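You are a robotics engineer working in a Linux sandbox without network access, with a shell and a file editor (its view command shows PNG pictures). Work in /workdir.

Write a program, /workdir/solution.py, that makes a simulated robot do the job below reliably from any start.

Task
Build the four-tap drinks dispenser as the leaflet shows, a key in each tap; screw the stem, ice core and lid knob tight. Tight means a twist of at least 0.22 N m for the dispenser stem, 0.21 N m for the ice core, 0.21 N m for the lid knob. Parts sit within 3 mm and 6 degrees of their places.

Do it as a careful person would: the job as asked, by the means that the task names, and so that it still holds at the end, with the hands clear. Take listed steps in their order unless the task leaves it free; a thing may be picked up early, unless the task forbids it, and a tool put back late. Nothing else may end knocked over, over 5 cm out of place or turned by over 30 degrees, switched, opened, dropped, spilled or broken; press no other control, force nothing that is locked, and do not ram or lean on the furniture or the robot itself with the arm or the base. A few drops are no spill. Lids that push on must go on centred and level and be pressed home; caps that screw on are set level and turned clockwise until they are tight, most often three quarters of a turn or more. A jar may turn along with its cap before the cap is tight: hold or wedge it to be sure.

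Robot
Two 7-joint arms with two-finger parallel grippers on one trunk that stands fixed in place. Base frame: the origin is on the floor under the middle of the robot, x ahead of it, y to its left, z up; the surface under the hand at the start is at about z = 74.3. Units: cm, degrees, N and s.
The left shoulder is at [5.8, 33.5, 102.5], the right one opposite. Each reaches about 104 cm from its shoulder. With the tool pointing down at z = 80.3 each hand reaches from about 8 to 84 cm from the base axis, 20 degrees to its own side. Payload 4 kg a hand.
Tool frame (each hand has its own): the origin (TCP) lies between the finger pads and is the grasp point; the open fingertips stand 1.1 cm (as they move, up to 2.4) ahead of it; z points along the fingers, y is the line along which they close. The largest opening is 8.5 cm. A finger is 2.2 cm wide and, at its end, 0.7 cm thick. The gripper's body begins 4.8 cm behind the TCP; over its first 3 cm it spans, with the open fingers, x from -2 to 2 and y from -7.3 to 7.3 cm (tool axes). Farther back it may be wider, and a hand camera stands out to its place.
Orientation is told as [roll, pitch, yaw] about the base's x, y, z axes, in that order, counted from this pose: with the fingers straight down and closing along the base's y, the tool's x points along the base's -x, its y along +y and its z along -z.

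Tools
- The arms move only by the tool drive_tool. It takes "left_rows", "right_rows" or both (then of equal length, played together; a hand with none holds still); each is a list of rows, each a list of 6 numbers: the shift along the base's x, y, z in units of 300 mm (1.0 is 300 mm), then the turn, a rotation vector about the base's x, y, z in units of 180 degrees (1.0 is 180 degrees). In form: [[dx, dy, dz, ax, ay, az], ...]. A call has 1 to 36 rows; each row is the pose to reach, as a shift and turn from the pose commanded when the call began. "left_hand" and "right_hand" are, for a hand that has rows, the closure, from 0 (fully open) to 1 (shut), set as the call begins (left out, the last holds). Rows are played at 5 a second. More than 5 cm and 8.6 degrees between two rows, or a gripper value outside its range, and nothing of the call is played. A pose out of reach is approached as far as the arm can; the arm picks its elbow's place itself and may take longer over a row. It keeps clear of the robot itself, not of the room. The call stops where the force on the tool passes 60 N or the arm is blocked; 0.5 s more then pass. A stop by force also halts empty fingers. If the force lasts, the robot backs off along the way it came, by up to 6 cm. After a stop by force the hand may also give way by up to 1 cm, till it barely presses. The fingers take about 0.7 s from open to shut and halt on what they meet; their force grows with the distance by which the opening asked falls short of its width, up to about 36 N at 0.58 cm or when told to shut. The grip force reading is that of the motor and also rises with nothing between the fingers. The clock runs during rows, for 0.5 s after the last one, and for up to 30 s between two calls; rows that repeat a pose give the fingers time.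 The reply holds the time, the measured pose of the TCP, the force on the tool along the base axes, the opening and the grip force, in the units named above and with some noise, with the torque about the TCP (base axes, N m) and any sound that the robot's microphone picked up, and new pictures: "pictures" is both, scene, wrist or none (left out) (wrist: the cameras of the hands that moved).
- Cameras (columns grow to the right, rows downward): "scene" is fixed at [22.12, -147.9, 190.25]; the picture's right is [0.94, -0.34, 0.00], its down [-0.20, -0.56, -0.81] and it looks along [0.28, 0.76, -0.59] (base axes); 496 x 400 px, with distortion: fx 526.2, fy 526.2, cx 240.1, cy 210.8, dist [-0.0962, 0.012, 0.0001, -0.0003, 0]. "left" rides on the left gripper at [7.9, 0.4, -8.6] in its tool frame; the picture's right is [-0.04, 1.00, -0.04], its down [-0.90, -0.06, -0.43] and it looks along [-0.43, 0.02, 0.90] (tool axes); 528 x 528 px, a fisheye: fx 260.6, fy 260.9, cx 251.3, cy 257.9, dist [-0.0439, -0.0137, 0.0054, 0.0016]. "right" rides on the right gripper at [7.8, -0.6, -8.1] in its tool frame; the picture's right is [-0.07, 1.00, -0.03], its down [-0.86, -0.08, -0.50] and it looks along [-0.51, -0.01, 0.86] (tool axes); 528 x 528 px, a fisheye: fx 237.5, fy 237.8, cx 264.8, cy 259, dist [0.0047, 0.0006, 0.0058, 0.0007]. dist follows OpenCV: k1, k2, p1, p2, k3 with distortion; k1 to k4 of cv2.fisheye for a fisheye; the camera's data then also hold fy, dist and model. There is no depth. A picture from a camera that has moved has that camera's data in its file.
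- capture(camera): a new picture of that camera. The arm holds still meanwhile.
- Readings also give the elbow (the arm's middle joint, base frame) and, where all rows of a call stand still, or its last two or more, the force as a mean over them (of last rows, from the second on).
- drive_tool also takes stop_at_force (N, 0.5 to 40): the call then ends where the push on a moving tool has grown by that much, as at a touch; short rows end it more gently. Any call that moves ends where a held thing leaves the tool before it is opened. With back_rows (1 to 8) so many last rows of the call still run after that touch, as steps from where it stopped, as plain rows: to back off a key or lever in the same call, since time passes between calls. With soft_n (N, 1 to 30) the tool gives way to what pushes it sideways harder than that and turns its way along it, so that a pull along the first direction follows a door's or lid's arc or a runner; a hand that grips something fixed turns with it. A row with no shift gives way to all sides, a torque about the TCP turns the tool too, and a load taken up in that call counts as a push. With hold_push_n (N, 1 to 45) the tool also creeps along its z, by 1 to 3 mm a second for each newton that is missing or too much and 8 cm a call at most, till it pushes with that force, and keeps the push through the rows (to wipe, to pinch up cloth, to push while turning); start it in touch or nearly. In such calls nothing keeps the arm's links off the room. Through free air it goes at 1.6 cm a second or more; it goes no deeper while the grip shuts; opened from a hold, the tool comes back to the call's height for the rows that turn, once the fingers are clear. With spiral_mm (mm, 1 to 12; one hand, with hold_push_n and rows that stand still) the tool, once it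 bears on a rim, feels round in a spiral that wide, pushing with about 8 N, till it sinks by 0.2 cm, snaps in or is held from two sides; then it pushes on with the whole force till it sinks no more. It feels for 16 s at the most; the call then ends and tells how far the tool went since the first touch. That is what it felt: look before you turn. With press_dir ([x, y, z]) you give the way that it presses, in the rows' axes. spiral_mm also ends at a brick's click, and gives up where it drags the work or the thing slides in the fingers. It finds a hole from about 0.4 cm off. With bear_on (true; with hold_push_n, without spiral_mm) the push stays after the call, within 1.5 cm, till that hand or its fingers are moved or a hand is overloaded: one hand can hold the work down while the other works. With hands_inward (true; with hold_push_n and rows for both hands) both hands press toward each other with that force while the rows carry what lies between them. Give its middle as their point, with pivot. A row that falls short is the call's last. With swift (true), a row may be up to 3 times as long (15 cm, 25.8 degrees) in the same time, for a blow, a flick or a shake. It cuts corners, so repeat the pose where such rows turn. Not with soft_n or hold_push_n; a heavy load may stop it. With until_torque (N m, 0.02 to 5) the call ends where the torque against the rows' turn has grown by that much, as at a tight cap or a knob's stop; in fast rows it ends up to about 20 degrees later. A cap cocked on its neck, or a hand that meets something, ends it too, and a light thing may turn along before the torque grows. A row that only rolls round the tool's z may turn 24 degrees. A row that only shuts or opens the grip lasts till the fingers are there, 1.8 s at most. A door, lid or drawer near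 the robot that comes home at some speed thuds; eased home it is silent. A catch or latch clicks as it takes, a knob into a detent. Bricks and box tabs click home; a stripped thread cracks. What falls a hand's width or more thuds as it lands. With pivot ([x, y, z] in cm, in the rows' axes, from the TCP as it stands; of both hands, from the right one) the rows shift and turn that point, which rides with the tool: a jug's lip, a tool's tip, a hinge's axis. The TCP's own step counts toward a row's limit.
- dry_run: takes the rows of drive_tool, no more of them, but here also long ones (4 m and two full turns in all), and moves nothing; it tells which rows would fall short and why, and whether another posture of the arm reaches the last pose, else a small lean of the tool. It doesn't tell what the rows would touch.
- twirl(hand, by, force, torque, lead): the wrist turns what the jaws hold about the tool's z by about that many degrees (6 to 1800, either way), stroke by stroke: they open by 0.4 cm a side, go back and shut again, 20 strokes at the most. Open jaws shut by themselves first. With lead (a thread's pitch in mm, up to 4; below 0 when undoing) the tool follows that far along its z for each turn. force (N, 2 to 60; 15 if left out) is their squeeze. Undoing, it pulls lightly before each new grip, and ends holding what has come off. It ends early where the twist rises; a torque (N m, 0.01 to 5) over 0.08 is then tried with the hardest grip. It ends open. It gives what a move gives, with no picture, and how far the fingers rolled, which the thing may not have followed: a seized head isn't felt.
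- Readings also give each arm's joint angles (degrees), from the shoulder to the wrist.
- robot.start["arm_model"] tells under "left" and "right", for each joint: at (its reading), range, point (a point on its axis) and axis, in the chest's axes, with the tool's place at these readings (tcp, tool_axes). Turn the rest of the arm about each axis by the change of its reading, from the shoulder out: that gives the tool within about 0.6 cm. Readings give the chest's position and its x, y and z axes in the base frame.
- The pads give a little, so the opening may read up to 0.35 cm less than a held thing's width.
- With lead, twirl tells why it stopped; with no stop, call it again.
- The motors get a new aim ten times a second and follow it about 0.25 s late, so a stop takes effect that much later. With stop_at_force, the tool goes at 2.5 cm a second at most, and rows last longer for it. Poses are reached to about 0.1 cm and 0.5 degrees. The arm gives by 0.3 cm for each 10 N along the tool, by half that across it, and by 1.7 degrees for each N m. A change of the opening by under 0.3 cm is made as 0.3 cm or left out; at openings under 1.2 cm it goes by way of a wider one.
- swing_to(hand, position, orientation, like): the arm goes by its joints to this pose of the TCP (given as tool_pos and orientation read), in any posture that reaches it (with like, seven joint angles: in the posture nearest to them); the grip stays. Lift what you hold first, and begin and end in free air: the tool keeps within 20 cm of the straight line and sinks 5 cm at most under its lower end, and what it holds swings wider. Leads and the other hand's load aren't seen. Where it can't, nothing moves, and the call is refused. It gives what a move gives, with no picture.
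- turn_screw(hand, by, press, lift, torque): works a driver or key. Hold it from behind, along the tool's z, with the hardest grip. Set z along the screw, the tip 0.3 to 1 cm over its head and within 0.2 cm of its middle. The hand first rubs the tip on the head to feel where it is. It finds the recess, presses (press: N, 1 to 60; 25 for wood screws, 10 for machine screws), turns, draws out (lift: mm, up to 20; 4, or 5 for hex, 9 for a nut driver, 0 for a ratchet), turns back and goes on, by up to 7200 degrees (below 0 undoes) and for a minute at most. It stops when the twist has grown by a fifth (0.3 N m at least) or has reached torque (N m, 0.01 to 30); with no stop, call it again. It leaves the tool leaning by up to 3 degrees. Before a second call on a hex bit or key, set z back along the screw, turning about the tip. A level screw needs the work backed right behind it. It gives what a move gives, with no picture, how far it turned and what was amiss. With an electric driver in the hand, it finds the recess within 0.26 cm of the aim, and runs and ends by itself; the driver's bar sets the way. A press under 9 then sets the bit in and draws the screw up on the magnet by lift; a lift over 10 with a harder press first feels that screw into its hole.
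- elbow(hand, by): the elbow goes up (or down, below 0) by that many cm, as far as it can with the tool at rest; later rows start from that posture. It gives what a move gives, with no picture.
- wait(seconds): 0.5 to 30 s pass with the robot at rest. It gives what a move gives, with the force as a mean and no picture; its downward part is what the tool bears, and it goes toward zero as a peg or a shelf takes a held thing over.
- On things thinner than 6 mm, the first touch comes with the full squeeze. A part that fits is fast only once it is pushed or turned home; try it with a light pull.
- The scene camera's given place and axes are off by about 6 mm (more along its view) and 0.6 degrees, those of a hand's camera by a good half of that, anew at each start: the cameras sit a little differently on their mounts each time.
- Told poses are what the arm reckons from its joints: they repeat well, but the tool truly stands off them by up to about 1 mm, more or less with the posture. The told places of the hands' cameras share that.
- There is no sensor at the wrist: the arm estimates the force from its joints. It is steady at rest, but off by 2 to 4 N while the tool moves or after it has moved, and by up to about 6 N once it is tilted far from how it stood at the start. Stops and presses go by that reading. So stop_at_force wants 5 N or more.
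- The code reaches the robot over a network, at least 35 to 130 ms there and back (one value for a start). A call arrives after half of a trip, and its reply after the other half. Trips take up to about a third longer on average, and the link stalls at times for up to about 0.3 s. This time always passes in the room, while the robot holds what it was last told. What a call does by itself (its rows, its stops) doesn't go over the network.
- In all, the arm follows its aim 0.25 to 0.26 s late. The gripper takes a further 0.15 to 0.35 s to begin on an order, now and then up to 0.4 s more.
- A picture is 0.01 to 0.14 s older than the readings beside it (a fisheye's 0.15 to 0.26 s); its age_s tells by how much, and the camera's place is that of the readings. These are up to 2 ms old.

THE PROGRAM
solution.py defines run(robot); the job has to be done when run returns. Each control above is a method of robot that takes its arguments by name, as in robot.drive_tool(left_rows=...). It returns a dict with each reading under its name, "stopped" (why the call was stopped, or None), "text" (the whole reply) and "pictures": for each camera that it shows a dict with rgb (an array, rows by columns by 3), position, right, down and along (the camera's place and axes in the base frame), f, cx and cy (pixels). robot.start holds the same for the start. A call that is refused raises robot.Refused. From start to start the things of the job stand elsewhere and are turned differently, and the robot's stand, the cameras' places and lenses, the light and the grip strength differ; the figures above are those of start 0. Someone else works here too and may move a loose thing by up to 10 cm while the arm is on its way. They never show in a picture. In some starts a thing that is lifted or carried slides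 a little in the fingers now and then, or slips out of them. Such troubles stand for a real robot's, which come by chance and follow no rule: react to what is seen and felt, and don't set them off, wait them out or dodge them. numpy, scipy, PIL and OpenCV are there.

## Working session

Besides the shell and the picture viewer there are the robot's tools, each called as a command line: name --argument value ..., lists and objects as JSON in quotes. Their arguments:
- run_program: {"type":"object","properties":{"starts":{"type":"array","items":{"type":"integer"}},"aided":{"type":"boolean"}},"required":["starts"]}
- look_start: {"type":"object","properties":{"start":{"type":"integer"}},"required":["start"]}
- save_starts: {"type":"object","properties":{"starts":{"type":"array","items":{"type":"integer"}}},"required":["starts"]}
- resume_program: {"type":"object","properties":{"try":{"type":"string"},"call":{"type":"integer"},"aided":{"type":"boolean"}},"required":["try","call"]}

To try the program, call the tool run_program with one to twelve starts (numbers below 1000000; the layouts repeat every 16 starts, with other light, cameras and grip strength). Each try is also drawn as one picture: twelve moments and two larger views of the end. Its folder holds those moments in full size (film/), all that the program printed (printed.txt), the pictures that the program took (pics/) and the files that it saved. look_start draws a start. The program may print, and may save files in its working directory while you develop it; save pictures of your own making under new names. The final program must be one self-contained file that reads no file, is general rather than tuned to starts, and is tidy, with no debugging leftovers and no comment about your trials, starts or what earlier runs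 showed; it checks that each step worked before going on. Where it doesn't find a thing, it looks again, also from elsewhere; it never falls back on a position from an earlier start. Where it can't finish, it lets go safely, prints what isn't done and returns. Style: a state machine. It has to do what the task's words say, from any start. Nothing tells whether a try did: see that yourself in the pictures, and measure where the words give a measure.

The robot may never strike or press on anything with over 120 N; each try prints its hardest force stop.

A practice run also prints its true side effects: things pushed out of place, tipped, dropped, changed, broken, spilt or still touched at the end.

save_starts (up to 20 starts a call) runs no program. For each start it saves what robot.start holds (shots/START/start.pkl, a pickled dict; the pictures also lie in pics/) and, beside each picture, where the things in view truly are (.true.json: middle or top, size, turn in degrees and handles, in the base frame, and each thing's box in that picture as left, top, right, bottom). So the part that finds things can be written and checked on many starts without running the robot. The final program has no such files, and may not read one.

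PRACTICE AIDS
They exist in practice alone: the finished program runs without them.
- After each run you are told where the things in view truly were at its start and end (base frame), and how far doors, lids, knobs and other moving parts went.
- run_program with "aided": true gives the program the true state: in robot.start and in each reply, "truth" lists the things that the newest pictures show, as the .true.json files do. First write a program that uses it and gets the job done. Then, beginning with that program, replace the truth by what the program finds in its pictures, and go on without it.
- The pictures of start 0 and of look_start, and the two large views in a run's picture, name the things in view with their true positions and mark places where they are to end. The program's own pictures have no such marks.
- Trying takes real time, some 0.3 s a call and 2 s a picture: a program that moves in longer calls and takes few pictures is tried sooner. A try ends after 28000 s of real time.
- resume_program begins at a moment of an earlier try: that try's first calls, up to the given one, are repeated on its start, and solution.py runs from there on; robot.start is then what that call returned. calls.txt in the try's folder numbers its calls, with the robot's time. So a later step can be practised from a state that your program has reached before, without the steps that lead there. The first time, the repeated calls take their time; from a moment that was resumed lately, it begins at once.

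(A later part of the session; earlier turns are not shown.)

```bash
cd /workdir/dev; ls; wc -l src/*; cat build.sh; cat src/80_machine.py
```

```text
base.py
build.sh
cal0.py
cal1.py
ev.sh
exp.py
exp1.py
exp2.py
exp3.py
exp4.py
exp5.py
exp6.py
exp7.py
harness.py
lab.py
lg.py
mount0.pkl
sol.py
src
sub.py
t_aim.py
t_cal.py
t_col.py
t_core.py
t_end.py
t_find.py
t_key.py
t_ky.py
t_lay.py
t_m.py
t_model.py
t_off.py
t_ortho.py
t_plan.py
t_sc.py
t_seal.py
t_stray.py
t_syn.py
t_x.py
tq.py
truth.py
v.py
vw.py
x_pan.py
x_screw.py
x_seal.py
x_survey.py
   172 src/10_geometry.py
    92 src/20_camera.py
   179 src/30_shapes.py
   199 src/40_fit.py
   106 src/45_calibrate.py
   302 src/50_find.py
   220 src/60_arms.py
   315 src/70_plan.py
   425 src/80_machine.py
  2010 total
#!/bin/sh
# build.sh: dev/sol.py only; build.sh dev ['stem,key' [n]]: solution.py with harness (drops n of these kinds); build.sh final: clean solution.py
cd /workdir && cat dev/src/*.py > dev/sol.py
[ "$1" = dev ] && cat dev/sol.py dev/harness.py > solution.py && echo "_DROPS, _NDROPS = '$2'.split(','), ${3:-99}" >> solution.py
[ "$1" = final ] && cp dev/sol.py solution.py
python -m py_compile dev/sol.py; rm -rf dev/__pycache__
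# ---------------------------------------------------------------- the state machine

# Hand poses (x, y, z, yaw, tilt) of the left and the right arm from which the table is surveyed.
SURVEY = [((50, 30, 104, 170, 28), (50, -22, 104, 190, 28)),
          ((76, 30, 103, 180, 28), (74, -26, 104, 180, 28)),
          ((74, 2, 103, 165, 30), (74, -56, 104, 170, 28)),
          ((54, 0, 102, 160, 20), (52, -54, 102, 170, 20)),
          ((60, 12, 98, 60, 0), (60, -40, 98, 70, 0)),
          ((62, 24, 96, 170, 0), (62, -28, 96, 190, 0)),
          ((60, 16, 98, 280, 0), (60, -22, 98, 310, 0))]
ELBOW_UP = {"left": [-10, 2, -10, 112, -6, 38, 12], "right": [-5, 4, -20, 111, 8, 38, -12]}
SEARCH = [(55, -62), (78, -58), (82, -34), (56, -38), (56, -14), (82, -10), (56, 10), (82, 14), (80, 38), (56, 34)]
# Where to try again with a part that has caught: so far along the pads, and so far along the closing line.
PROBES = [(0, 0), (0, 0), (0.17, 0), (-0.17, 0), (0, 0.17), (0, -0.17), (0.34, 0), (-0.34, 0)]
MOST_STROKES = 20
MOST_TRIES = 28
MOST_SEARCHES = 3


def hand_pose(x, y, z, yaw, tilt):
    return frame([x, y, z], tool_axes(yaw, tilt))


def elsewhere(attempt, distance):
    """A level shift that is nil at first and then points another way with each attempt."""
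    return distance * min(attempt, 1) * heading(43 + 137 * attempt)


class State(Enum):
    SURVEY = auto()
    PLAN = auto()
    FIND = auto()
    APPROACH = auto()
    GRASP = auto()
    DRAW = auto()
    LIFT = auto()
    AIM = auto()
    LOWER = auto()
    SCREW = auto()
    RELEASE = auto()
    CHECK = auto()
    RECOVER = auto()
    FINISH = auto()
    DONE = auto()


class Builder:
    """The state machine. Each state is a method that returns the next state."""

    def __init__(self, robot):
        self.body = Body(robot)
        self.arm = self.body.arms[1]
        self.scene = self.planner = self.move = None
        self.held = None          # the pose of the part in the hand, in the tool's frame
        self.origin = None        # where that part was taken from
        self.misses = 0           # how often it failed to go in since then
        self.tries = Counter()    # moves and setbacks, for each step of the leaflet
        self.searches = Counter()  # searches of the whole table that were in vain, for each kind

    def run(self):
        state = State.SURVEY
        while state is not State.DONE:
            try:
                state = getattr(self, state.name.lower())()
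            except Setback as setback:
                print(f"{self.step.kind}, {state.name.lower()}: {setback}")
                self.tries[self.progress] += 1
                if isinstance(setback, Slipped) and self.held is not None:
                    self.note_fall()
                if state is State.FINISH:
                    state = State.DONE
                else:
                    state = State.RECOVER if self.tries[self.progress] < MOST_TRIES + 4 else State.FINISH

    # ------------------------------------------------------------ helpers

    @property
    def progress(self):
        return len(self.scene.built) if self.scene else 0

    @property
    def step(self):
        return LEAFLET[min(self.progress, len(LEAFLET) - 1)]

    @property
    def part(self):
        return PARTS[self.move.thing.kind]

    def carried(self):
        """The held part, brought up to date with the hand."""
        self.move.thing.pose = self.arm.pose @ self.held
        return self.move.thing

    def note_fall(self):
        """The held part has fallen: expect it in its place if it was over that, else on the table."""
        thing, self.held = self.carried(), None
        fallen = thing.resting(np.r_[thing.middle[:2], self.scene.table.z]).pose
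        thing.pose = self.move.goal if apart(thing.pose, self.move.goal) < 2 else fallen

    def balls(self, arm):
        """The hand's balls, with those of what it holds."""
        if self.held is None or arm is not self.arm:
            return np.vstack([hand_balls(round(gap, 1)) for gap in (arm.gap, FULL_GAP * (1 - arm.closure))])
        skin = self.move.thing.moved(self.held).point(self.move.thing.shape.skin)
        return np.vstack([hand_balls(round(arm.gap, 1)), np.c_[skin, np.full(len(skin), 0.2)]])

    def obstacles(self, roaming=0.0):
        table = [0, 0, 200, self.scene.table.z]
        return np.vstack([self.scene.pillars([] if self.held is None else [self.move.thing], roaming), table])

    def route(self, goal, arm=None):
        arm = arm or self.arm
        return arm.route(goal, self.balls(arm), self.obstacles(ROAMING))

    def raised(self, pose, least, roaming=0.0):
        """The pose, raised by at least so much and till the hand is clear of everything."""
        return shifted(pose, UP * max(least, lift_needed(pose[None], self.balls(self.arm), self.obstacles(roaming), 1.0)[0]))

    def down_to(self, pose):
        """Rows' poses that go level till they are over a nearby pose, and then straight down on it."""
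        return straight(self.arm.aim, shifted(pose, max((self.arm.aim - pose)[2, 3], 0.6) * UP), pose) + [pose]

    def park(self, arm):
        goal = hand_pose(38, 65 * arm.outward, 108, 180 + 40 * arm.outward, 5)
        if apart(arm.pose, goal) > 2:
            arm.go(self.route(goal, arm))
        if arm.twisted:
            arm.swing(goal, ELBOW_UP[arm.side])

    def take_arm(self, arm):
        """Work with this arm, with the other one out of its way."""
        for other in self.body.arms:
            if other is not arm or arm.twisted:
                self.park(other)
        self.arm = arm

    def open_hand(self, by):
        self.arm.ask_gap(self.move.width + by)
        self.arm.stay(4)

    def shut_hand(self, **options):
        self.arm.ask_gap(0)
        self.arm.stay(6, **options)
        if abs(self.arm.gap - self.move.width) > 0.35:
            raise Setback("the fingers did not close on it")

    def look_around(self, point):
        """Three pictures of what lies round a point."""
        self.take_arm(min(self.body.arms, key=lambda arm: np.linalg.norm(point - arm.shoulder)))
        arm, views, out = self.arm, [], bearing(point - self.arm.shoulder)
        arm.ask_gap(0)
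        for side in (-1, 0, 1):
            x, y, _ = point - (17 if side else 14) * heading(out + 85 * side)
            z = max(self.scene.table.z + 21, point[2] + 12)
            pose = arm.within_reach(hand_pose(x, y, z, out + 180 + 25 * side, 26), EASY_REACH)
            views.append(arm.look(self.route(arm.within_reach(self.raised(pose, 0, ROAMING), FULL_REACH))))
        return views

    def vantage(self, aligned, target):
        """A pose near the aligned one from which the camera looks steeply past the held part at the target's top."""
        arm, over = self.arm, self.raised(aligned, target.top[2] + 1.0 - self.move.goal[2, 3])
        marks = target.top + np.array([1.2 * heading(a) - z * UP for a in range(0, 360, 60) for z in (0, 1.5)])
        steepest = (target.top - arm.last_view.from_pose(over).eye) * [1, 1, 0]
        for shift in sorted(shifts_within(15, 1.5), key=lambda s: np.linalg.norm(s - steepest) + 0.6 * np.linalg.norm(s)):
            pose = shifted(over, shift)
            view, part = arm.last_view.from_pose(pose), self.move.thing.moved(pose @ self.held)
            hidden = [solid.hides(part.local(marks), part.local(view.eye)) for solid in part.shape.solids]
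            if view.sees(marks).all() and not np.any(hidden) and arm.posture(self.raised(pose, 0))[0] < FULL_REACH:
                return self.raised(pose, 0)
        return over

    def check_hold(self, view):
        """See whether the part has slid in the fingers, and if so, how it sits now."""
        if self.arm.gap < self.move.width - 0.35:
            raise Slipped("it is no longer in the fingers")
        pads = place(view.tool, (fingertip(self.move.width) - 0.7) * UP)
        self.held = np.linalg.inv(view.tool) @ refit_held(self.carried(), view, pads, self.part.play).pose

    def follow_stack(self, support, view, hiding):
        """See where a built part is now and move the others and the goal with it. Returns how far off it was."""
        seen = settle(support, [view], 0.6, hiding)
        if seen.match < LEAST_MATCH:
            nearby = np.linalg.norm((PLACES - support.at)[..., :2], axis=-1) < ROAMING + 2
            guesses = candidates(standing(support.kind, support.at[2], support.size), [view], nearby, 4)
            seen = max([seen] + [settle(guess, [view], 1.0, hiding) for guess in guesses], key=lambda fit: fit.match)
            if not seen.certain:
                raise Setback(f"the {support.kind} is not where it was")
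        change, distance = seen.pose @ np.linalg.inv(support.pose), apart(seen.pose, support.pose)
        self.move.goal = change @ self.move.goal
        for thing in self.scene.built:
            thing.pose = change @ thing.pose
        return distance

    def target(self):
        """What the held part has to go on or into."""
        support = self.scene.named(self.part.support)
        if self.part.kind == "key":
            return Thing("tap", frame([*self.move.goal[:2, 3], support.at[2]]), support.size)
        return self.scene.named("stem") if self.part.kind == "seal" else support

    # ------------------------------------------------------------ states

    def survey(self):
        """Look over the whole table with both hands, calibrate their cameras and find the parts."""
        arms, views, aside = self.body.arms, [], elsewhere(self.tries[0], 3.0)
        for arm, pose in zip(arms, SURVEY[0]):
            arm.swing(shifted(hand_pose(*pose), aside), ELBOW_UP[arm.side])
            arm.ask_gap(0)
        for poses in SURVEY:
            goals = {arm: shifted(hand_pose(*pose), aside) for arm, pose in zip(arms, poses)}
            self.body.play({arm: eased(partial(between, arm.aim, goal, spin=arm.spin_to(goal))) + [goal] * 2
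                            for arm, goal in goals.items()}, pictures="wrist")
            views += [arm.view() for arm in arms]
        self.scene = Scene(views, {arm.side: arm.mount for arm in arms})
        self.planner = Planner(self.scene, arms)
        return State.PLAN

    def plan(self):
        """Choose the next move toward the leaflet's next step."""
        scene, step, self.move = self.scene, self.step, None
        self.tries[self.progress] += 1
        if self.progress == len(LEAFLET) or self.tries[self.progress] >= MOST_TRIES:
            return State.FINISH
        if not scene.waiting(step.kind) or scene.missing - set(self.searches):
            return State.FIND
        for thing in scene.waiting(step.kind):
            if scene.built and not step.twist and self.planner.seated(thing):
                scene.build(thing)
                return State.PLAN
        move = self.planner.advance(step.kind)
        if move is None:
            scene.lose(scene.waiting(step.kind)[0])
            raise Setback("no hand can get at it")
        self.take_arm(move.arm)
        self.move = move
        return State.APPROACH

    def find(self):
        """Look again for the missing parts: round where they were last, then all over the table."""
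        scene, points = self.scene, [thing.middle for thing in self.scene.lost]
        table = [np.r_[xy, scene.table.z] + elsewhere(self.searches[self.step.kind], 8.0) for xy in SEARCH]
        points += sorted(table, key=lambda point: min((np.linalg.norm(point - last) for last in points), default=0))
        while scene.missing and points:
            views = self.look_around(points[0])
            points = [point for point in points if np.linalg.norm(point - points[0]) > 7]
            scene.review(views)
            scene.regain(views)
        scene.lost, self.planner.site = [], None
        self.searches = Counter({kind: self.searches[kind] + 1 for kind in scene.missing})
        gone = not scene.waiting(self.step.kind) and self.searches[self.step.kind] >= MOST_SEARCHES
        return State.FINISH if gone else State.PLAN

    def approach(self):
        """Come over the part and see exactly where it is now, and that its neighbours have stayed."""
        arm, move, scene, thing = self.arm, self.move, self.scene, self.move.thing
        arm.ask_gap(max(move.width + OPENING, 6.5))
        for roaming in (ROAMING, 0):
            pose = self.raised(thing.pose @ move.grip, 4.0, roaming)
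            if roaming or np.linalg.norm((arm.aim - pose)[:3, 3]) > 1.5:
                view = arm.look(self.route(arm.within_reach(pose, FULL_REACH)) if roaming else straight(arm.aim, pose))
                scene.review([view], [thing])
                if not roaming or best_views(thing, [view], 1):
                    seen = settle(thing, [view], 1.0, scene.near(thing))
                    if not seen.certain and thing.kind != "key":
                        seen = settle(thing, [view], 3.0, scene.near(thing))
                    if not seen.certain and seen.match < LEAST_MATCH + 0.1 * apart(seen.pose, thing.pose):
                        raise Setback("it is not where it was")
                    thing.pose = seen.pose
                if scene.lost:
                    return State.PLAN
        if thing.kind == "foot" and move.to_seat and np.linalg.norm(thing.at - move.goal[:3, 3]) < 0.8:
            scene.build(thing)
            return State.PLAN
        return State.GRASP

    def grasp(self):
        """Close the fingers on the part, and see how it sits in them."""
        arm, move, thing = self.arm, self.move, self.move.thing
        pose = thing.pose @ move.grip
        self.planner.failed.append(pose)
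        arm.ask_gap(move.width + move.opening)
        before = shifted(pose, 3.5 * thing.pose[:3, 2]) if self.part.rim else pose
        over = shifted(before, (arm.aim - before)[2, 3] * UP)
        arm.go(straight(arm.aim, over) + [over] * 3)
        arm.follow(straight(arm.aim, before, pose), stop_at_force=12)
        if np.linalg.norm((arm.pose - pose)[:3, 3]) > 0.45:
            raise Setback("the fingers met something")
        self.shut_hand(pictures="wrist")
        self.planner.failed.pop()
        view, closing = arm.view(), pose[:3, 1]
        self.origin, self.misses = thing.pose, 0
        thing.pose = shifted(thing.pose, closing * (closing @ (arm.pose - pose)[:3, 3]))
        if not self.part.rim:
            spread = np.array([0.1, 0.1, 0, 0.3, 0.3, 3 if thing.kind == "tap ring" else 0])
            thing.pose = refine(thing, [view], spread, self.scene.near(thing), pivot=thing.at).pose
        self.held = np.linalg.inv(arm.pose) @ thing.pose
        if self.part.rim:
            self.check_hold(view)
        if self.part.twist and move.to_seat and np.linalg.norm(thing.at - move.goal[:3, 3]) < 0.8:
            return State.SCREW
        return State.DRAW if move.drawn else State.LIFT

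    def draw(self):
        """Slide the part along the table."""
        self.arm.go(straight(self.arm.aim, shifted(self.arm.aim, (self.move.goal - self.origin)[:3, 3])))
        return State.RELEASE

    def lift(self):
        """Lift the part, take it from under what hangs over it, and see that it has come along."""
        arm, built = self.arm, self.scene.built
        roof = [thing.pillars() for thing in built if thing.floor > self.carried().middle[2] + 1]
        out = up = shifted(arm.aim, 3.5 * UP)
        while roof and clearance(out[None], self.balls(arm), np.vstack(roof))[0] < 0.15:
            out = shifted(out, heading(bearing(self.carried().middle - built[0].at)))
        self.check_hold(arm.look(straight(arm.aim, up, out)))
        return State.AIM

    def aim(self):
        """Carry the part to where the camera sees both it and its goal, and measure both."""
        move, scene = self.move, self.scene
        aligned = move.goal @ np.linalg.inv(self.held)
        if not (move.to_seat and scene.built):
            self.check_hold(self.arm.look(self.route(self.raised(aligned, 3.0))))
            return State.LOWER
        view = self.arm.look(self.route(self.vantage(aligned, self.target())))
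        self.check_hold(view)
        support = scene.named(self.part.support)
        hiding = [self.carried()] + scene.built[scene.built.index(support) + 1:]
        if self.follow_stack(support, view, hiding) > 1:
            return State.AIM
        if self.part.kind == "key":
            move.goal[:2, 3] = refine(self.target(), [view], np.array([0.03, 0.03, 0, 0, 0, 0]), hiding).at[:2]
        return State.LOWER

    def lower(self):
        """Line the part up over its goal and bring it down gently till it bears."""
        arm, move, part = self.arm, self.move, self.part
        probe = turn(UP * bearing(arm.aim[:3, 0]))[:, :2] @ PROBES[self.misses % len(PROBES)]
        home = shifted(move.goal, probe) @ np.linalg.inv(self.held)
        start = shifted(home, ((part.entry - part.seat) * self.scene.size + 1.0 if move.to_seat else 2.0) * UP)
        home[2, 3] += part.runs * self.scene.size * move.to_seat
        arm.go(self.down_to(start))
        miss = (move.goal[:3, 3] + probe - self.carried().at) * [1, 1, 0]
        arm.follow([shifted(arm.aim, miss - z * UP) for z in np.arange(0.1, (arm.pose - home)[2, 3] + 0.65, 0.2)],
                   stop_at_force=6)
        if (arm.pose - home)[2, 3] > part.slack and move.to_seat and part.feel:
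            arm.stay(3, hold_push_n=8, spiral_mm=3, press_dir=[0, 0, -1])
        if (arm.pose - home)[2, 3] > part.slack:
            raise Setback("it caught on the way down")
        return State.SCREW if part.twist and move.to_seat else State.RELEASE

    def screw(self):
        """Turn the part clockwise, stroke by stroke, till it has twice running held more than the twist asked for."""
        arm, start, proofs = self.arm, self.arm.pose, 0
        axis, self.held = (self.move.goal[:2, 3] + self.carried().at[:2]) / 2, None
        angles = np.arange(0, np.clip(arm.roll + ROLL_LIMIT, 40, 150), ROW_TURN)
        arm.follow([turned(arm.aim, -angle * UP, np.r_[axis, 0]) for angle in angles], hold_push_n=5)
        for _ in range(MOST_STROKES):
            if abs(wrap(yaw_and_tilt(arm.pose)[0] - yaw_and_tilt(start)[0])) > 70:
                axis = pivot_between(start, arm.pose)
            loaded = arm.read("ft_torque")[2]
            self.open_hand(1.4)
            proofs = proofs + 1 if loaded - arm.read("ft_torque")[2] > self.part.twist + 0.04 else 0
            if proofs == 2:
                return State.CHECK
            centred = frame([*axis, arm.pose[2, 3]], tool_axes(yaw_and_tilt(arm.pose)[0]))
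            back = rolled(centred, -15 if proofs else arm.roll - ROLL_LIMIT)
            arm.go([centred] + back)
            arm.go(back[-1:])
            self.shut_hand()
            start = arm.pose
            if proofs or arm.follow(rolled(arm.aim, 270, 10), hold_push_n=5, until_torque=0.3):
                arm.follow(rolled(arm.aim, 9, 2))
        raise Setback("it did not get tight")

    def release(self):
        self.carried()
        self.held = None
        self.open_hand(1.2)
        return State.CHECK

    def check(self):
        """Rise from the part and see that it stays where it belongs."""
        arm, move, scene = self.arm, self.move, self.scene
        move.thing.pose = move.goal
        view = arm.look(straight(arm.aim, self.raised(arm.aim, 4.0)))
        seen = settle(move.thing, [view], 0.6, scene.near(move.thing))
        if seen.match < LEAST_MATCH or (move.to_seat and apart(seen.pose, move.goal) > 0.35):
            raise Setback("it is not in its place")
        move.thing.pose = seen.pose
        if move.to_seat:
            scene.build(move.thing)
        return State.PLAN

    def recover(self):
        """After a setback: aim a held part anew or take it back; else let go, rise and look for it."""
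        arm, move = self.arm, self.move
        if move is None:
            return State.PLAN if self.scene else State.SURVEY
        if self.held is None:
            self.open_hand(move.opening)
            self.scene.lose(move.thing)
            clear = self.raised(arm.aim, 0.5)
            arm.go(straight(arm.aim, clear, arm.within_reach(self.raised(clear, 0.5, ROAMING), FULL_REACH)))
            return State.PLAN
        self.misses += 1
        if self.misses >= len(PROBES) or self.tries[self.progress] >= MOST_TRIES:
            move.goal, move.to_seat = self.origin, False
        arm.go(straight(arm.aim, self.raised(arm.aim, 1.0)))
        return State.AIM

    def finish(self):
        """Take the hands clear and tell what is left undone."""
        undone = [part.kind for part in LEAFLET[self.progress:]]
        print("Not done: " + ", ".join(undone) if undone else "The dispenser is built.")
        if self.held is not None:
            self.arm.follow(straight(self.arm.aim, shifted(self.arm.aim, -30 * UP)), stop_at_force=6)
            self.release()
        for arm in self.body.arms if self.scene else ():
            self.park(arm)
        return State.DONE


def run(robot):
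    Builder(robot).run()
```

```bash
cd /workdir/dev; cat src/70_plan.py
```

```text
# ---------------------------------------------------------------- the leaflet

@dataclass(frozen=True)
class Part:
    """How a kind of part is held and where it goes, at the nominal size."""
    kind: str
    seat: float          # its bottom over the table once it is in place
    entry: float         # its bottom over the table where it can first catch on the way down
    support: str         # the built part by which it is aimed
    width: float         # what the fingers close on
    tips: float          # how far over its bottom the fingertips stay
    tilt: float = 45.0   # how far the hand may be tilted as it sets the part in
    rim: float = 0.0     # the radius at which it is pinched by its wall
    waist: tuple = ()    # when it lies: how far along it is taken, and its width there
    twist: float = 0.0   # N m to which it is screwed
    weight: float = 3.0  # N
    runs: float = 0.0    # how far it runs down by itself, where the hand cannot follow
    feel: bool = False   # if it catches, it may be rubbed round till it sinks
    slack: float = 0.85  # a touch nearer to its seat than this means that it has gone in
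    play: tuple = (0, 0, 1.3, 0, 15, 0)   # how it can slide and swing in the fingers


LEAFLET = [
    Part("foot", 0.0, 1.0, "", 2.26, 1.75, weight=14.8),
    Part("drip pan", 1.55, 5.4, "foot", 0.45, 0.38, tilt=38, rim=8.15, play=(0, 0, 0, 8, 8, 8)),
    Part("drip grid", 1.85, 5.4, "foot", 3.6, 1.3, feel=True),
    Part("stem", 4.07, 5.4, "foot", 3.39, 5.7, tilt=0, waist=(4.1, 3.0), twist=0.22, feel=True),
    Part("tap ring", 9.6, 13.85, "stem", 4.82, 1.8, feel=True),
    *[Part("key", 11.5, 13.2, "tap ring", 0.75, 2.15, tilt=30, waist=(2.85, 2.44), slack=1.35, play=(0,) * 6)] * 4,
    Part("seal", 13.2, 15.65, "tap ring", 4.52, 0.03, tilt=20, feel=True),
    Part("globe", 13.7, 15.65, "stem", 0.69, 5.6, tilt=50, rim=4.6, play=(0, 0, 1.3, 0, 8, 8)),
    Part("ice core", 14.2, 15.65, "stem", 3.03, 6.2, tilt=0, waist=(5.0, 3.0), twist=0.21, feel=True),
    Part("strainer", 14.2, 26.1, "ice core", 4.11, 0.45, tilt=0, runs=5.5),
    Part("lid", 21.2, 26.1, "ice core", 2.64, 2.55, feel=True, slack=0.35),
    Part("knob", 24.9, 26.1, "ice core", 3.0, 1.0, tilt=0, waist=(2.15, 3.0), twist=0.21, feel=True),
]
PARTS = {part.kind: part for part in LEAFLET}


# ---------------------------------------------------------------- planning

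TILTS = (0, 10, 20, 30, 38, 45, 50)
SIDE_GRIPS = [(1.2, 0), (0.4, 0), (0.4, 25), (0.4, -25)]   # how far past a lying part's axis, and how far round it
OPENING, NARROW_OPENING = 1.8, 0.8
UNWORKABLE = 1000.0


@dataclass
class Transfer:
    """One arm's carrying of one part, to its seat or to a spot on the table."""
    arm: Arm
    thing: Thing
    width: float
    opening: float            # how much wider than the part the fingers come down
    grip: np.ndarray          # the tool's pose in the part's frame
    to_seat: bool
    cost: float
    goal: np.ndarray = None   # the part's pose when it is set down
    drawn: bool = False       # it is slid along the table

    @property
    def works(self):
        return self.cost < UNWORKABLE


def cheapest(moves):
    return min(moves, key=lambda move: move.cost)


def yawed(pose, step, about=None):
    """An array of the pose turned about the vertical, step by step, all the way round."""
    return np.array([turned(pose, UP * yaw, about) for yaw in np.arange(0, 360, step)])


def lies(thing):
    return bool(PARTS[thing.kind].waist) and lean(thing.pose) > 45


def pinch(point, width, yaw, tilt, across):
    """The tool's pose with its fingertips down at a point's level, and the point so far off their middle."""
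    rise = (1.1 - abs(across)) * abs(math.sin(math.radians(tilt)))
    return frame(point + rise * UP, tool_axes(yaw, tilt)) @ frame([across, 0, -fingertip(width)])


def grips(thing, most_tilt):
    """The ways to hold a thing: its width there, an array of like tool poses in its frame, and a cost."""
    part, size, folds = PARTS[thing.kind], thing.size, thing.shape.folds
    if lies(thing):
        point, width = thing.point(part.waist[0] * UP), part.waist[1] * size
        for (depth, roll), tilt, side in product(SIDE_GRIPS[:1 if folds else None], range(-50, 51, 10), (90, -90)):
            tips = point - min(depth, point[2] - thing.floor - 0.1) * UP
            pose = pinch(tips, width, bearing(thing.pose[:3, 0]) + side, tilt, np.clip(tilt / 40, -1.1, 1.1))
            pose = turned(pose, roll * thing.pose[:3, 2], point)
            yield width, np.linalg.inv(thing.pose) @ pose[None], (depth < 1) * (4 + abs(tilt) / 5)
        return
    tilts = {sign * tilt for tilt in TILTS for sign in (1, -1 if lean(thing.pose) > 4 else 1) if tilt <= most_tilt}
    for tilt, side in product(sorted(tilts), (1, -1) if part.rim else (0,)):
        grip = pinch(size * np.array([0, side * part.rim, part.tips]), size * part.width, 45 * (folds == 4), tilt,
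                     0 if part.rim else np.clip(tilt / 45, -0.55, 0.55))
        yield size * part.width, yawed(grip, 360 / (folds or 24), np.zeros(3)), 0


def excess(value, start, scale):
    """A cost that is 0 up to start, and 1 at a distance of scale beyond it."""
    return np.maximum((value - start) / scale, 0) ** 2


def strain(arm, poses, lift, weight, balls, pillars, floor):
    """What it costs the arm to stand at each of the poses, over a floor, and to rise from there."""
    burden = arm.burden(poses, weight)
    lowest = (poses[:, 2, :3] @ balls[:, :3].T + poses[:, 2, 3:] - balls[:, 3] - 0.8 * (balls[:, 2] < -4)).min(1)
    cost = excess(burden, EASY_BURDEN, 1.5) + 1.5 * (1 + poses[:, 2, 2])
    cost += UNWORKABLE * ((burden > FULL_BURDEN) | (lowest < floor - 0.1) | (poses[:, 2, 2] > -0.42))
    for rise in (lift, 0):
        reach, forearm, bend, roll = arm.posture(frame(rise * UP) @ poses)
        cost += excess(reach, 66, 4) + excess(reach, 42, -6) + excess(bend, 35, -15) + excess(bend, 95, 12)
        cost += 0.3 * (roll / 100) ** 2 + excess(np.abs(roll), 115, 20)
        cost += UNWORKABLE * ((reach > FULL_REACH) | (bend < 12) | (bend > 110) | (np.abs(roll) > ROLL_LIMIT))
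    pillars = pillars - [0, 0, 0, 2] * (pillars[:, 3:] < floor + 0.3)
    for n in np.nonzero(cost < UNWORKABLE)[0]:
        limb = [np.r_[-WRIST_BACK * UP - k * forearm[n] @ poses[n, :3, :3], 5.0] for k in (7, 14, 21)]
        room = clearance(poses[n:n + 1], np.vstack([balls, limb]), pillars)[0]
        cost[n] += excess(room, 1.6, -0.7) + UNWORKABLE * (room < 0.2)
    return cost


class Planner:
    """Chooses the building site, and for each part an arm, a grip and, if need be, a stop on the way."""

    def __init__(self, scene, arms):
        self.scene, self.arms, self.site = scene, arms, None
        self.failed = []   # tool poses at which a grasp has come to nothing

    def seats(self, kind):
        """Where the next part of this kind may go."""
        scene, support = self.scene, self.scene.named(PARTS[kind].support)
        z = scene.table.z + PARTS[kind].seat * scene.size
        if kind != "key":
            return [frame([*(support.at if support else self.site)[:2], z])]
        seats = [frame([*support.point(tap[:3, 3])[:2], z], (support.pose @ tap)[:3, :3] @ turn(UP * 90)) for tap in TAPS]
        return [seat for seat in seats if all(apart(seat, thing.pose) > 2 for thing in scene.built)]

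    def seated(self, thing):
        """Whether a part sits in its seat, a key also turned as it should be."""
        return lean(thing.pose) < 4 and any(
            np.linalg.norm(thing.at - seat[:3, 3]) < 0.4
            and (thing.kind != "key" or abs(thing.pose[:3, 0] @ seat[:3, 1]) < 0.08) for seat in self.seats(thing.kind))

    def transfer(self, thing, goals=None, to_seat=False, without=()):
        """The cheapest way to carry a thing in one go to one of some goals. Without goals, only to take hold of it."""
        scene, part, moves = self.scene, PARTS[thing.kind], []
        beside = scene.pillars([thing, *without, *scene.built * to_seat])
        around = beside if to_seat and apart(thing.pose, goals[0]) < 1 else scene.pillars([thing, *without])
        lift = max([5.0] + [other.top[2] + 1 - goals[0, 2, 3] for other in scene.built * to_seat])
        weight = 0 if goals is None else part.weight * scene.size ** 3
        ways = grips(thing, part.tilt if to_seat else TILTS[-1])
        for arm, opening, (width, holds, extra) in product(self.arms, (OPENING, NARROW_OPENING), ways):
            balls, starts = hand_balls(round(width + opening, 1)), thing.pose @ holds
            costs = strain(arm, starts, 5.0, weight, balls, around, thing.floor) + extra + 5 * (OPENING - opening)
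            for pose in self.failed:
                costs += 4 * (np.linalg.norm((starts - pose) * [1, 1, 1, 0.2], axis=(1, 2)) < 1)
            move = Transfer(arm, thing, width, opening, holds[costs.argmin()], to_seat, costs.min())
            if goals is not None and move.works:
                costs = strain(arm, goals @ move.grip, lift, weight, balls, beside, scene.table.z)
                costs += np.abs(arm.posture(goals @ move.grip)[3] - arm.posture(thing.pose @ move.grip)[3]) / 150
                move.goal, move.cost = goals[costs.argmin()], move.cost + costs.min()
            moves.append(move)
        return cheapest(moves)

    def key_moves(self):
        """The moves of the cheapest way to share out the waiting keys among the empty taps."""
        seats = self.seats("key")
        moves = [[self.transfer(key, yawed(seat, 180), True) for seat in seats] for key in self.scene.waiting("key")]
        sharings = [[row[n] for row, n in zip(moves, order)] for order in permutations(range(len(seats)), len(moves))]
        return min(sharings, key=lambda sharing: sum(move.cost for move in sharing))

    def to_seat(self, thing):
        """The cheapest way to a part's seat; for the tap ring, with what the keys will cost then."""
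        seat = self.seats(thing.kind)[0]
        if thing.kind != "tap ring":
            return self.transfer(thing, yawed(seat, 15), True)
        moves = [self.transfer(thing, yawed(turned(seat, UP * yaw), 90), True) for yaw in range(0, 90, 15)]
        for move in moves:
            if move.works:
                later = Planner(self.scene.with_built(thing, move.goal), self.arms)
                move.cost += sum(min(key.cost, 60) for key in later.key_moves()) / 4
        return cheapest(moves)

    def overreach(self, arm, kind, points, height, tilt):
        """Roughly, the wrist's distance beyond easy reach with a part's bottom at a height over the points."""
        part = PARTS[kind]
        sine, cosine = math.sin(math.radians(tilt)), math.cos(math.radians(tilt))
        length = WRIST_BACK + fingertip(part.width)
        level = np.linalg.norm(points[..., :2] - arm.shoulder[:2], axis=-1) - length * sine * (0.7 if SHAPES[kind].folds else 1)
        rise = self.scene.table.z + (height + part.tips) * self.scene.size + length * cosine - arm.shoulder[2]
        return np.hypot(level, rise) - EASY_REACH

    def best_site(self):
        """The spot to build on: within reach for every step, and with few parts to clear out of the way."""
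        scene, foot = self.scene, self.scene.named("foot")
        spots = np.vstack([foot.at, level_grid((42, -62), (76, 62), 1.0, scene.table.z).reshape(-1, 3)])
        cost = 0.01 * np.linalg.norm(spots - foot.at, axis=1) + 0.5 * (np.arange(len(spots)) > 0)
        cost += excess(scene.table.margin(spots), 9.5, -2) ** 2 + excess(room_at(spots, scene.leaflet), 16, -2)
        for thing in scene.fixtures + [thing for thing in scene.loose if thing is not foot]:
            room = room_at(spots, thing.pillars()) / scene.size
            if thing.kind in ("key block", "seal rest", "key"):
                cost += excess(room, {"key block": 10.2, "seal rest": 8.8, "key": 13.5}[thing.kind], -1.3) ** 2
            else:
                cost += np.minimum(excess(room, self.room_needed(thing) + 2, -2), 1.2)
        top = 0
        for part in dict.fromkeys(LEAFLET):
            thing, ways = scene.named(part.kind), []
            for arm in self.arms:
                relay = thing is not None and self.overreach(arm, part.kind, thing.at, 5, part.tilt) > 1.5
                beyond = self.overreach(arm, part.kind, spots, top + 1, part.tilt) + TAP_RADIUS * (part.kind == "key")
                ways.append(excess(beyond, -1, 3) ** 2 + relay * (UNWORKABLE if part.kind == "key" else 1.2))
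            cost += np.min(ways, axis=0)
            top = max(top, part.seat + SHAPES[part.kind].height)
        return spots[cost.argmin()]

    @staticmethod
    def room_needed(thing):
        """How far from the dispenser's axis a waiting part has to keep."""
        return {"drip pan": 7.7, "drip grid": 9.4, "stem": 9.6, "seal": 9.6}.get(thing.kind, 10.4)

    def in_the_way(self, thing):
        """Whether a waiting part stands too near the site, or has fallen over or onto something."""
        return thing.kind != "key" and (
            room_at(self.site, thing.pillars()) < self.room_needed(thing) * thing.size or lean(thing.pose) > 4
            or (thing.floor > self.scene.table.z + 0.3 and thing.kind != "seal"))

    def set_aside(self, thing, onward=False, lying=False):
        """Stand a thing on a free spot, or lay it there crosswise to the arm.

        With onward, the spot is one from which it can then be taken to its seat.
        """
        scene, site, part = self.scene, self.site, PARTS[thing.kind]
        model = thing.moved(frame(rotation=turn([thing.shape.leans[0] if lying else 0, 0, 0])))
        spots = level_grid((42, -70), (86, 70), 1.5, scene.table.z).reshape(-1, 3)
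        arm = min(self.arms, key=lambda arm: np.linalg.norm(site - arm.shoulder))
        distance = np.linalg.norm(spots - thing.at, axis=1)
        room, margin = room_at(spots, scene.pillars([thing])), scene.table.margin(spots)
        cost = 0.03 * distance + excess(distance, 6, -2) + excess(margin, model.radius + 5, -2)
        cost += excess(room, max(model.radius + 3, 8), -2.5) ** 2
        cost += excess(np.linalg.norm(spots - site, axis=1), 15 + model.radius, -2)
        cost += excess(self.overreach(arm, part.kind, spots, 5, 0 if lying else part.tilt / 2), -3, 3)
        cost += UNWORKABLE * ((np.minimum(room, margin) < model.radius + 1) | (not self.transfer(thing).works))
        moves = []
        while cost.min() < UNWORKABLE and len(moves) < 25 and not any(move.cost < 5 + len(moves) for move in moves):
            spot = spots[cost.argmin()]
            goals = yawed(model.resting(spot).pose, 15, spot)
            move = self.transfer(thing, goals[np.abs(goals[:, :3, 2] @ heading(bearing(spot - arm.shoulder))) < 0.4])
            if onward and move.works:
                move.cost += self.transfer(thing.moved(move.goal), yawed(self.seats(thing.kind)[0], 15), True, [thing]).cost
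            move.cost += cost.min()
            moves.append(move)
            cost[np.linalg.norm(spots - spot, axis=1) < 6] = UNWORKABLE
        if moves and cheapest(moves).works:
            return cheapest(moves)
        return self.set_aside(thing, lying=True) if lies(thing) and not lying else None

    def neighbours(self, thing):
        """The parts near a thing that can be set aside."""
        return [other for other in self.scene.loose
                if other is not thing and other.kind != "key" and apart(other.pose, thing.pose) < 22]

    def unblock(self, thing, seats=None):
        """Carry off a neighbour that keeps the hand from a thing, or from a grip that suits one of some seats."""
        def works(*without):
            return self.transfer(thing, seats, seats is not None, without).works

        others = self.neighbours(thing)
        if works() or not works(*others):
            return None
        others.sort(key=lambda other: (not works(other), apart(other.pose, thing.pose)))
        return next(filter(None, map(self.set_aside, others)), None)

    def draw_nearer(self, thing):
        """Slide a thing toward the shoulder that cannot lift it from so far, or first clear its way."""
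        move, radius = self.transfer(thing), thing.radius + 0.8
        if not move.works:
            return None
        inward, pillars = bearing(move.arm.shoulder - thing.at), self.scene.pillars([thing])
        way = max((thing.at + np.outer([1.5, 3], heading(inward + angle)) for angle in (0, -25, 25, -50, 50)),
                  key=lambda points: min(room_at(points, pillars).min(), radius))
        if room_at(way, pillars).min() >= radius:
            return replace(move, goal=frame(way[-1], thing.pose[:3, :3]), drawn=True)
        others = [other for other in self.neighbours(thing) if room_at(way, other.pillars()).min() < radius]
        return next(filter(None, map(self.set_aside, others)), None)

    def next_key(self):
        """The next move that brings a key nearer to a tap."""
        moves = self.key_moves()
        move = min(moves, key=lambda move: (not move.works, np.linalg.norm((move.thing.at - self.site)[:2])))
        if move.works:
            return move
        return (self.unblock(move.thing, np.vstack([yawed(seat, 180) for seat in self.seats("key")]))
                or (self.set_aside(move.thing, lying=True) if lies(move.thing) else None))

    def advance(self, kind):
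        """The next move that brings a waiting part of this kind nearer to its seat."""
        scene = self.scene
        if scene.built or self.site is None:
            self.site = scene.built[0].at if scene.built else self.best_site()
        for thing in sorted(scene.loose, key=lambda thing: -thing.top[2]):
            if thing.kind != kind and self.in_the_way(thing) and (move := self.set_aside(thing) or self.unblock(thing)):
                return move
        if kind == "key":
            return self.next_key()
        thing = scene.waiting(kind)[0]
        if lean(thing.pose) < 4 and (move := self.to_seat(thing)).works:
            return move
        return self.set_aside(thing, onward=True) or self.unblock(thing) or (self.draw_nearer(thing) if kind == "foot" else None)
```

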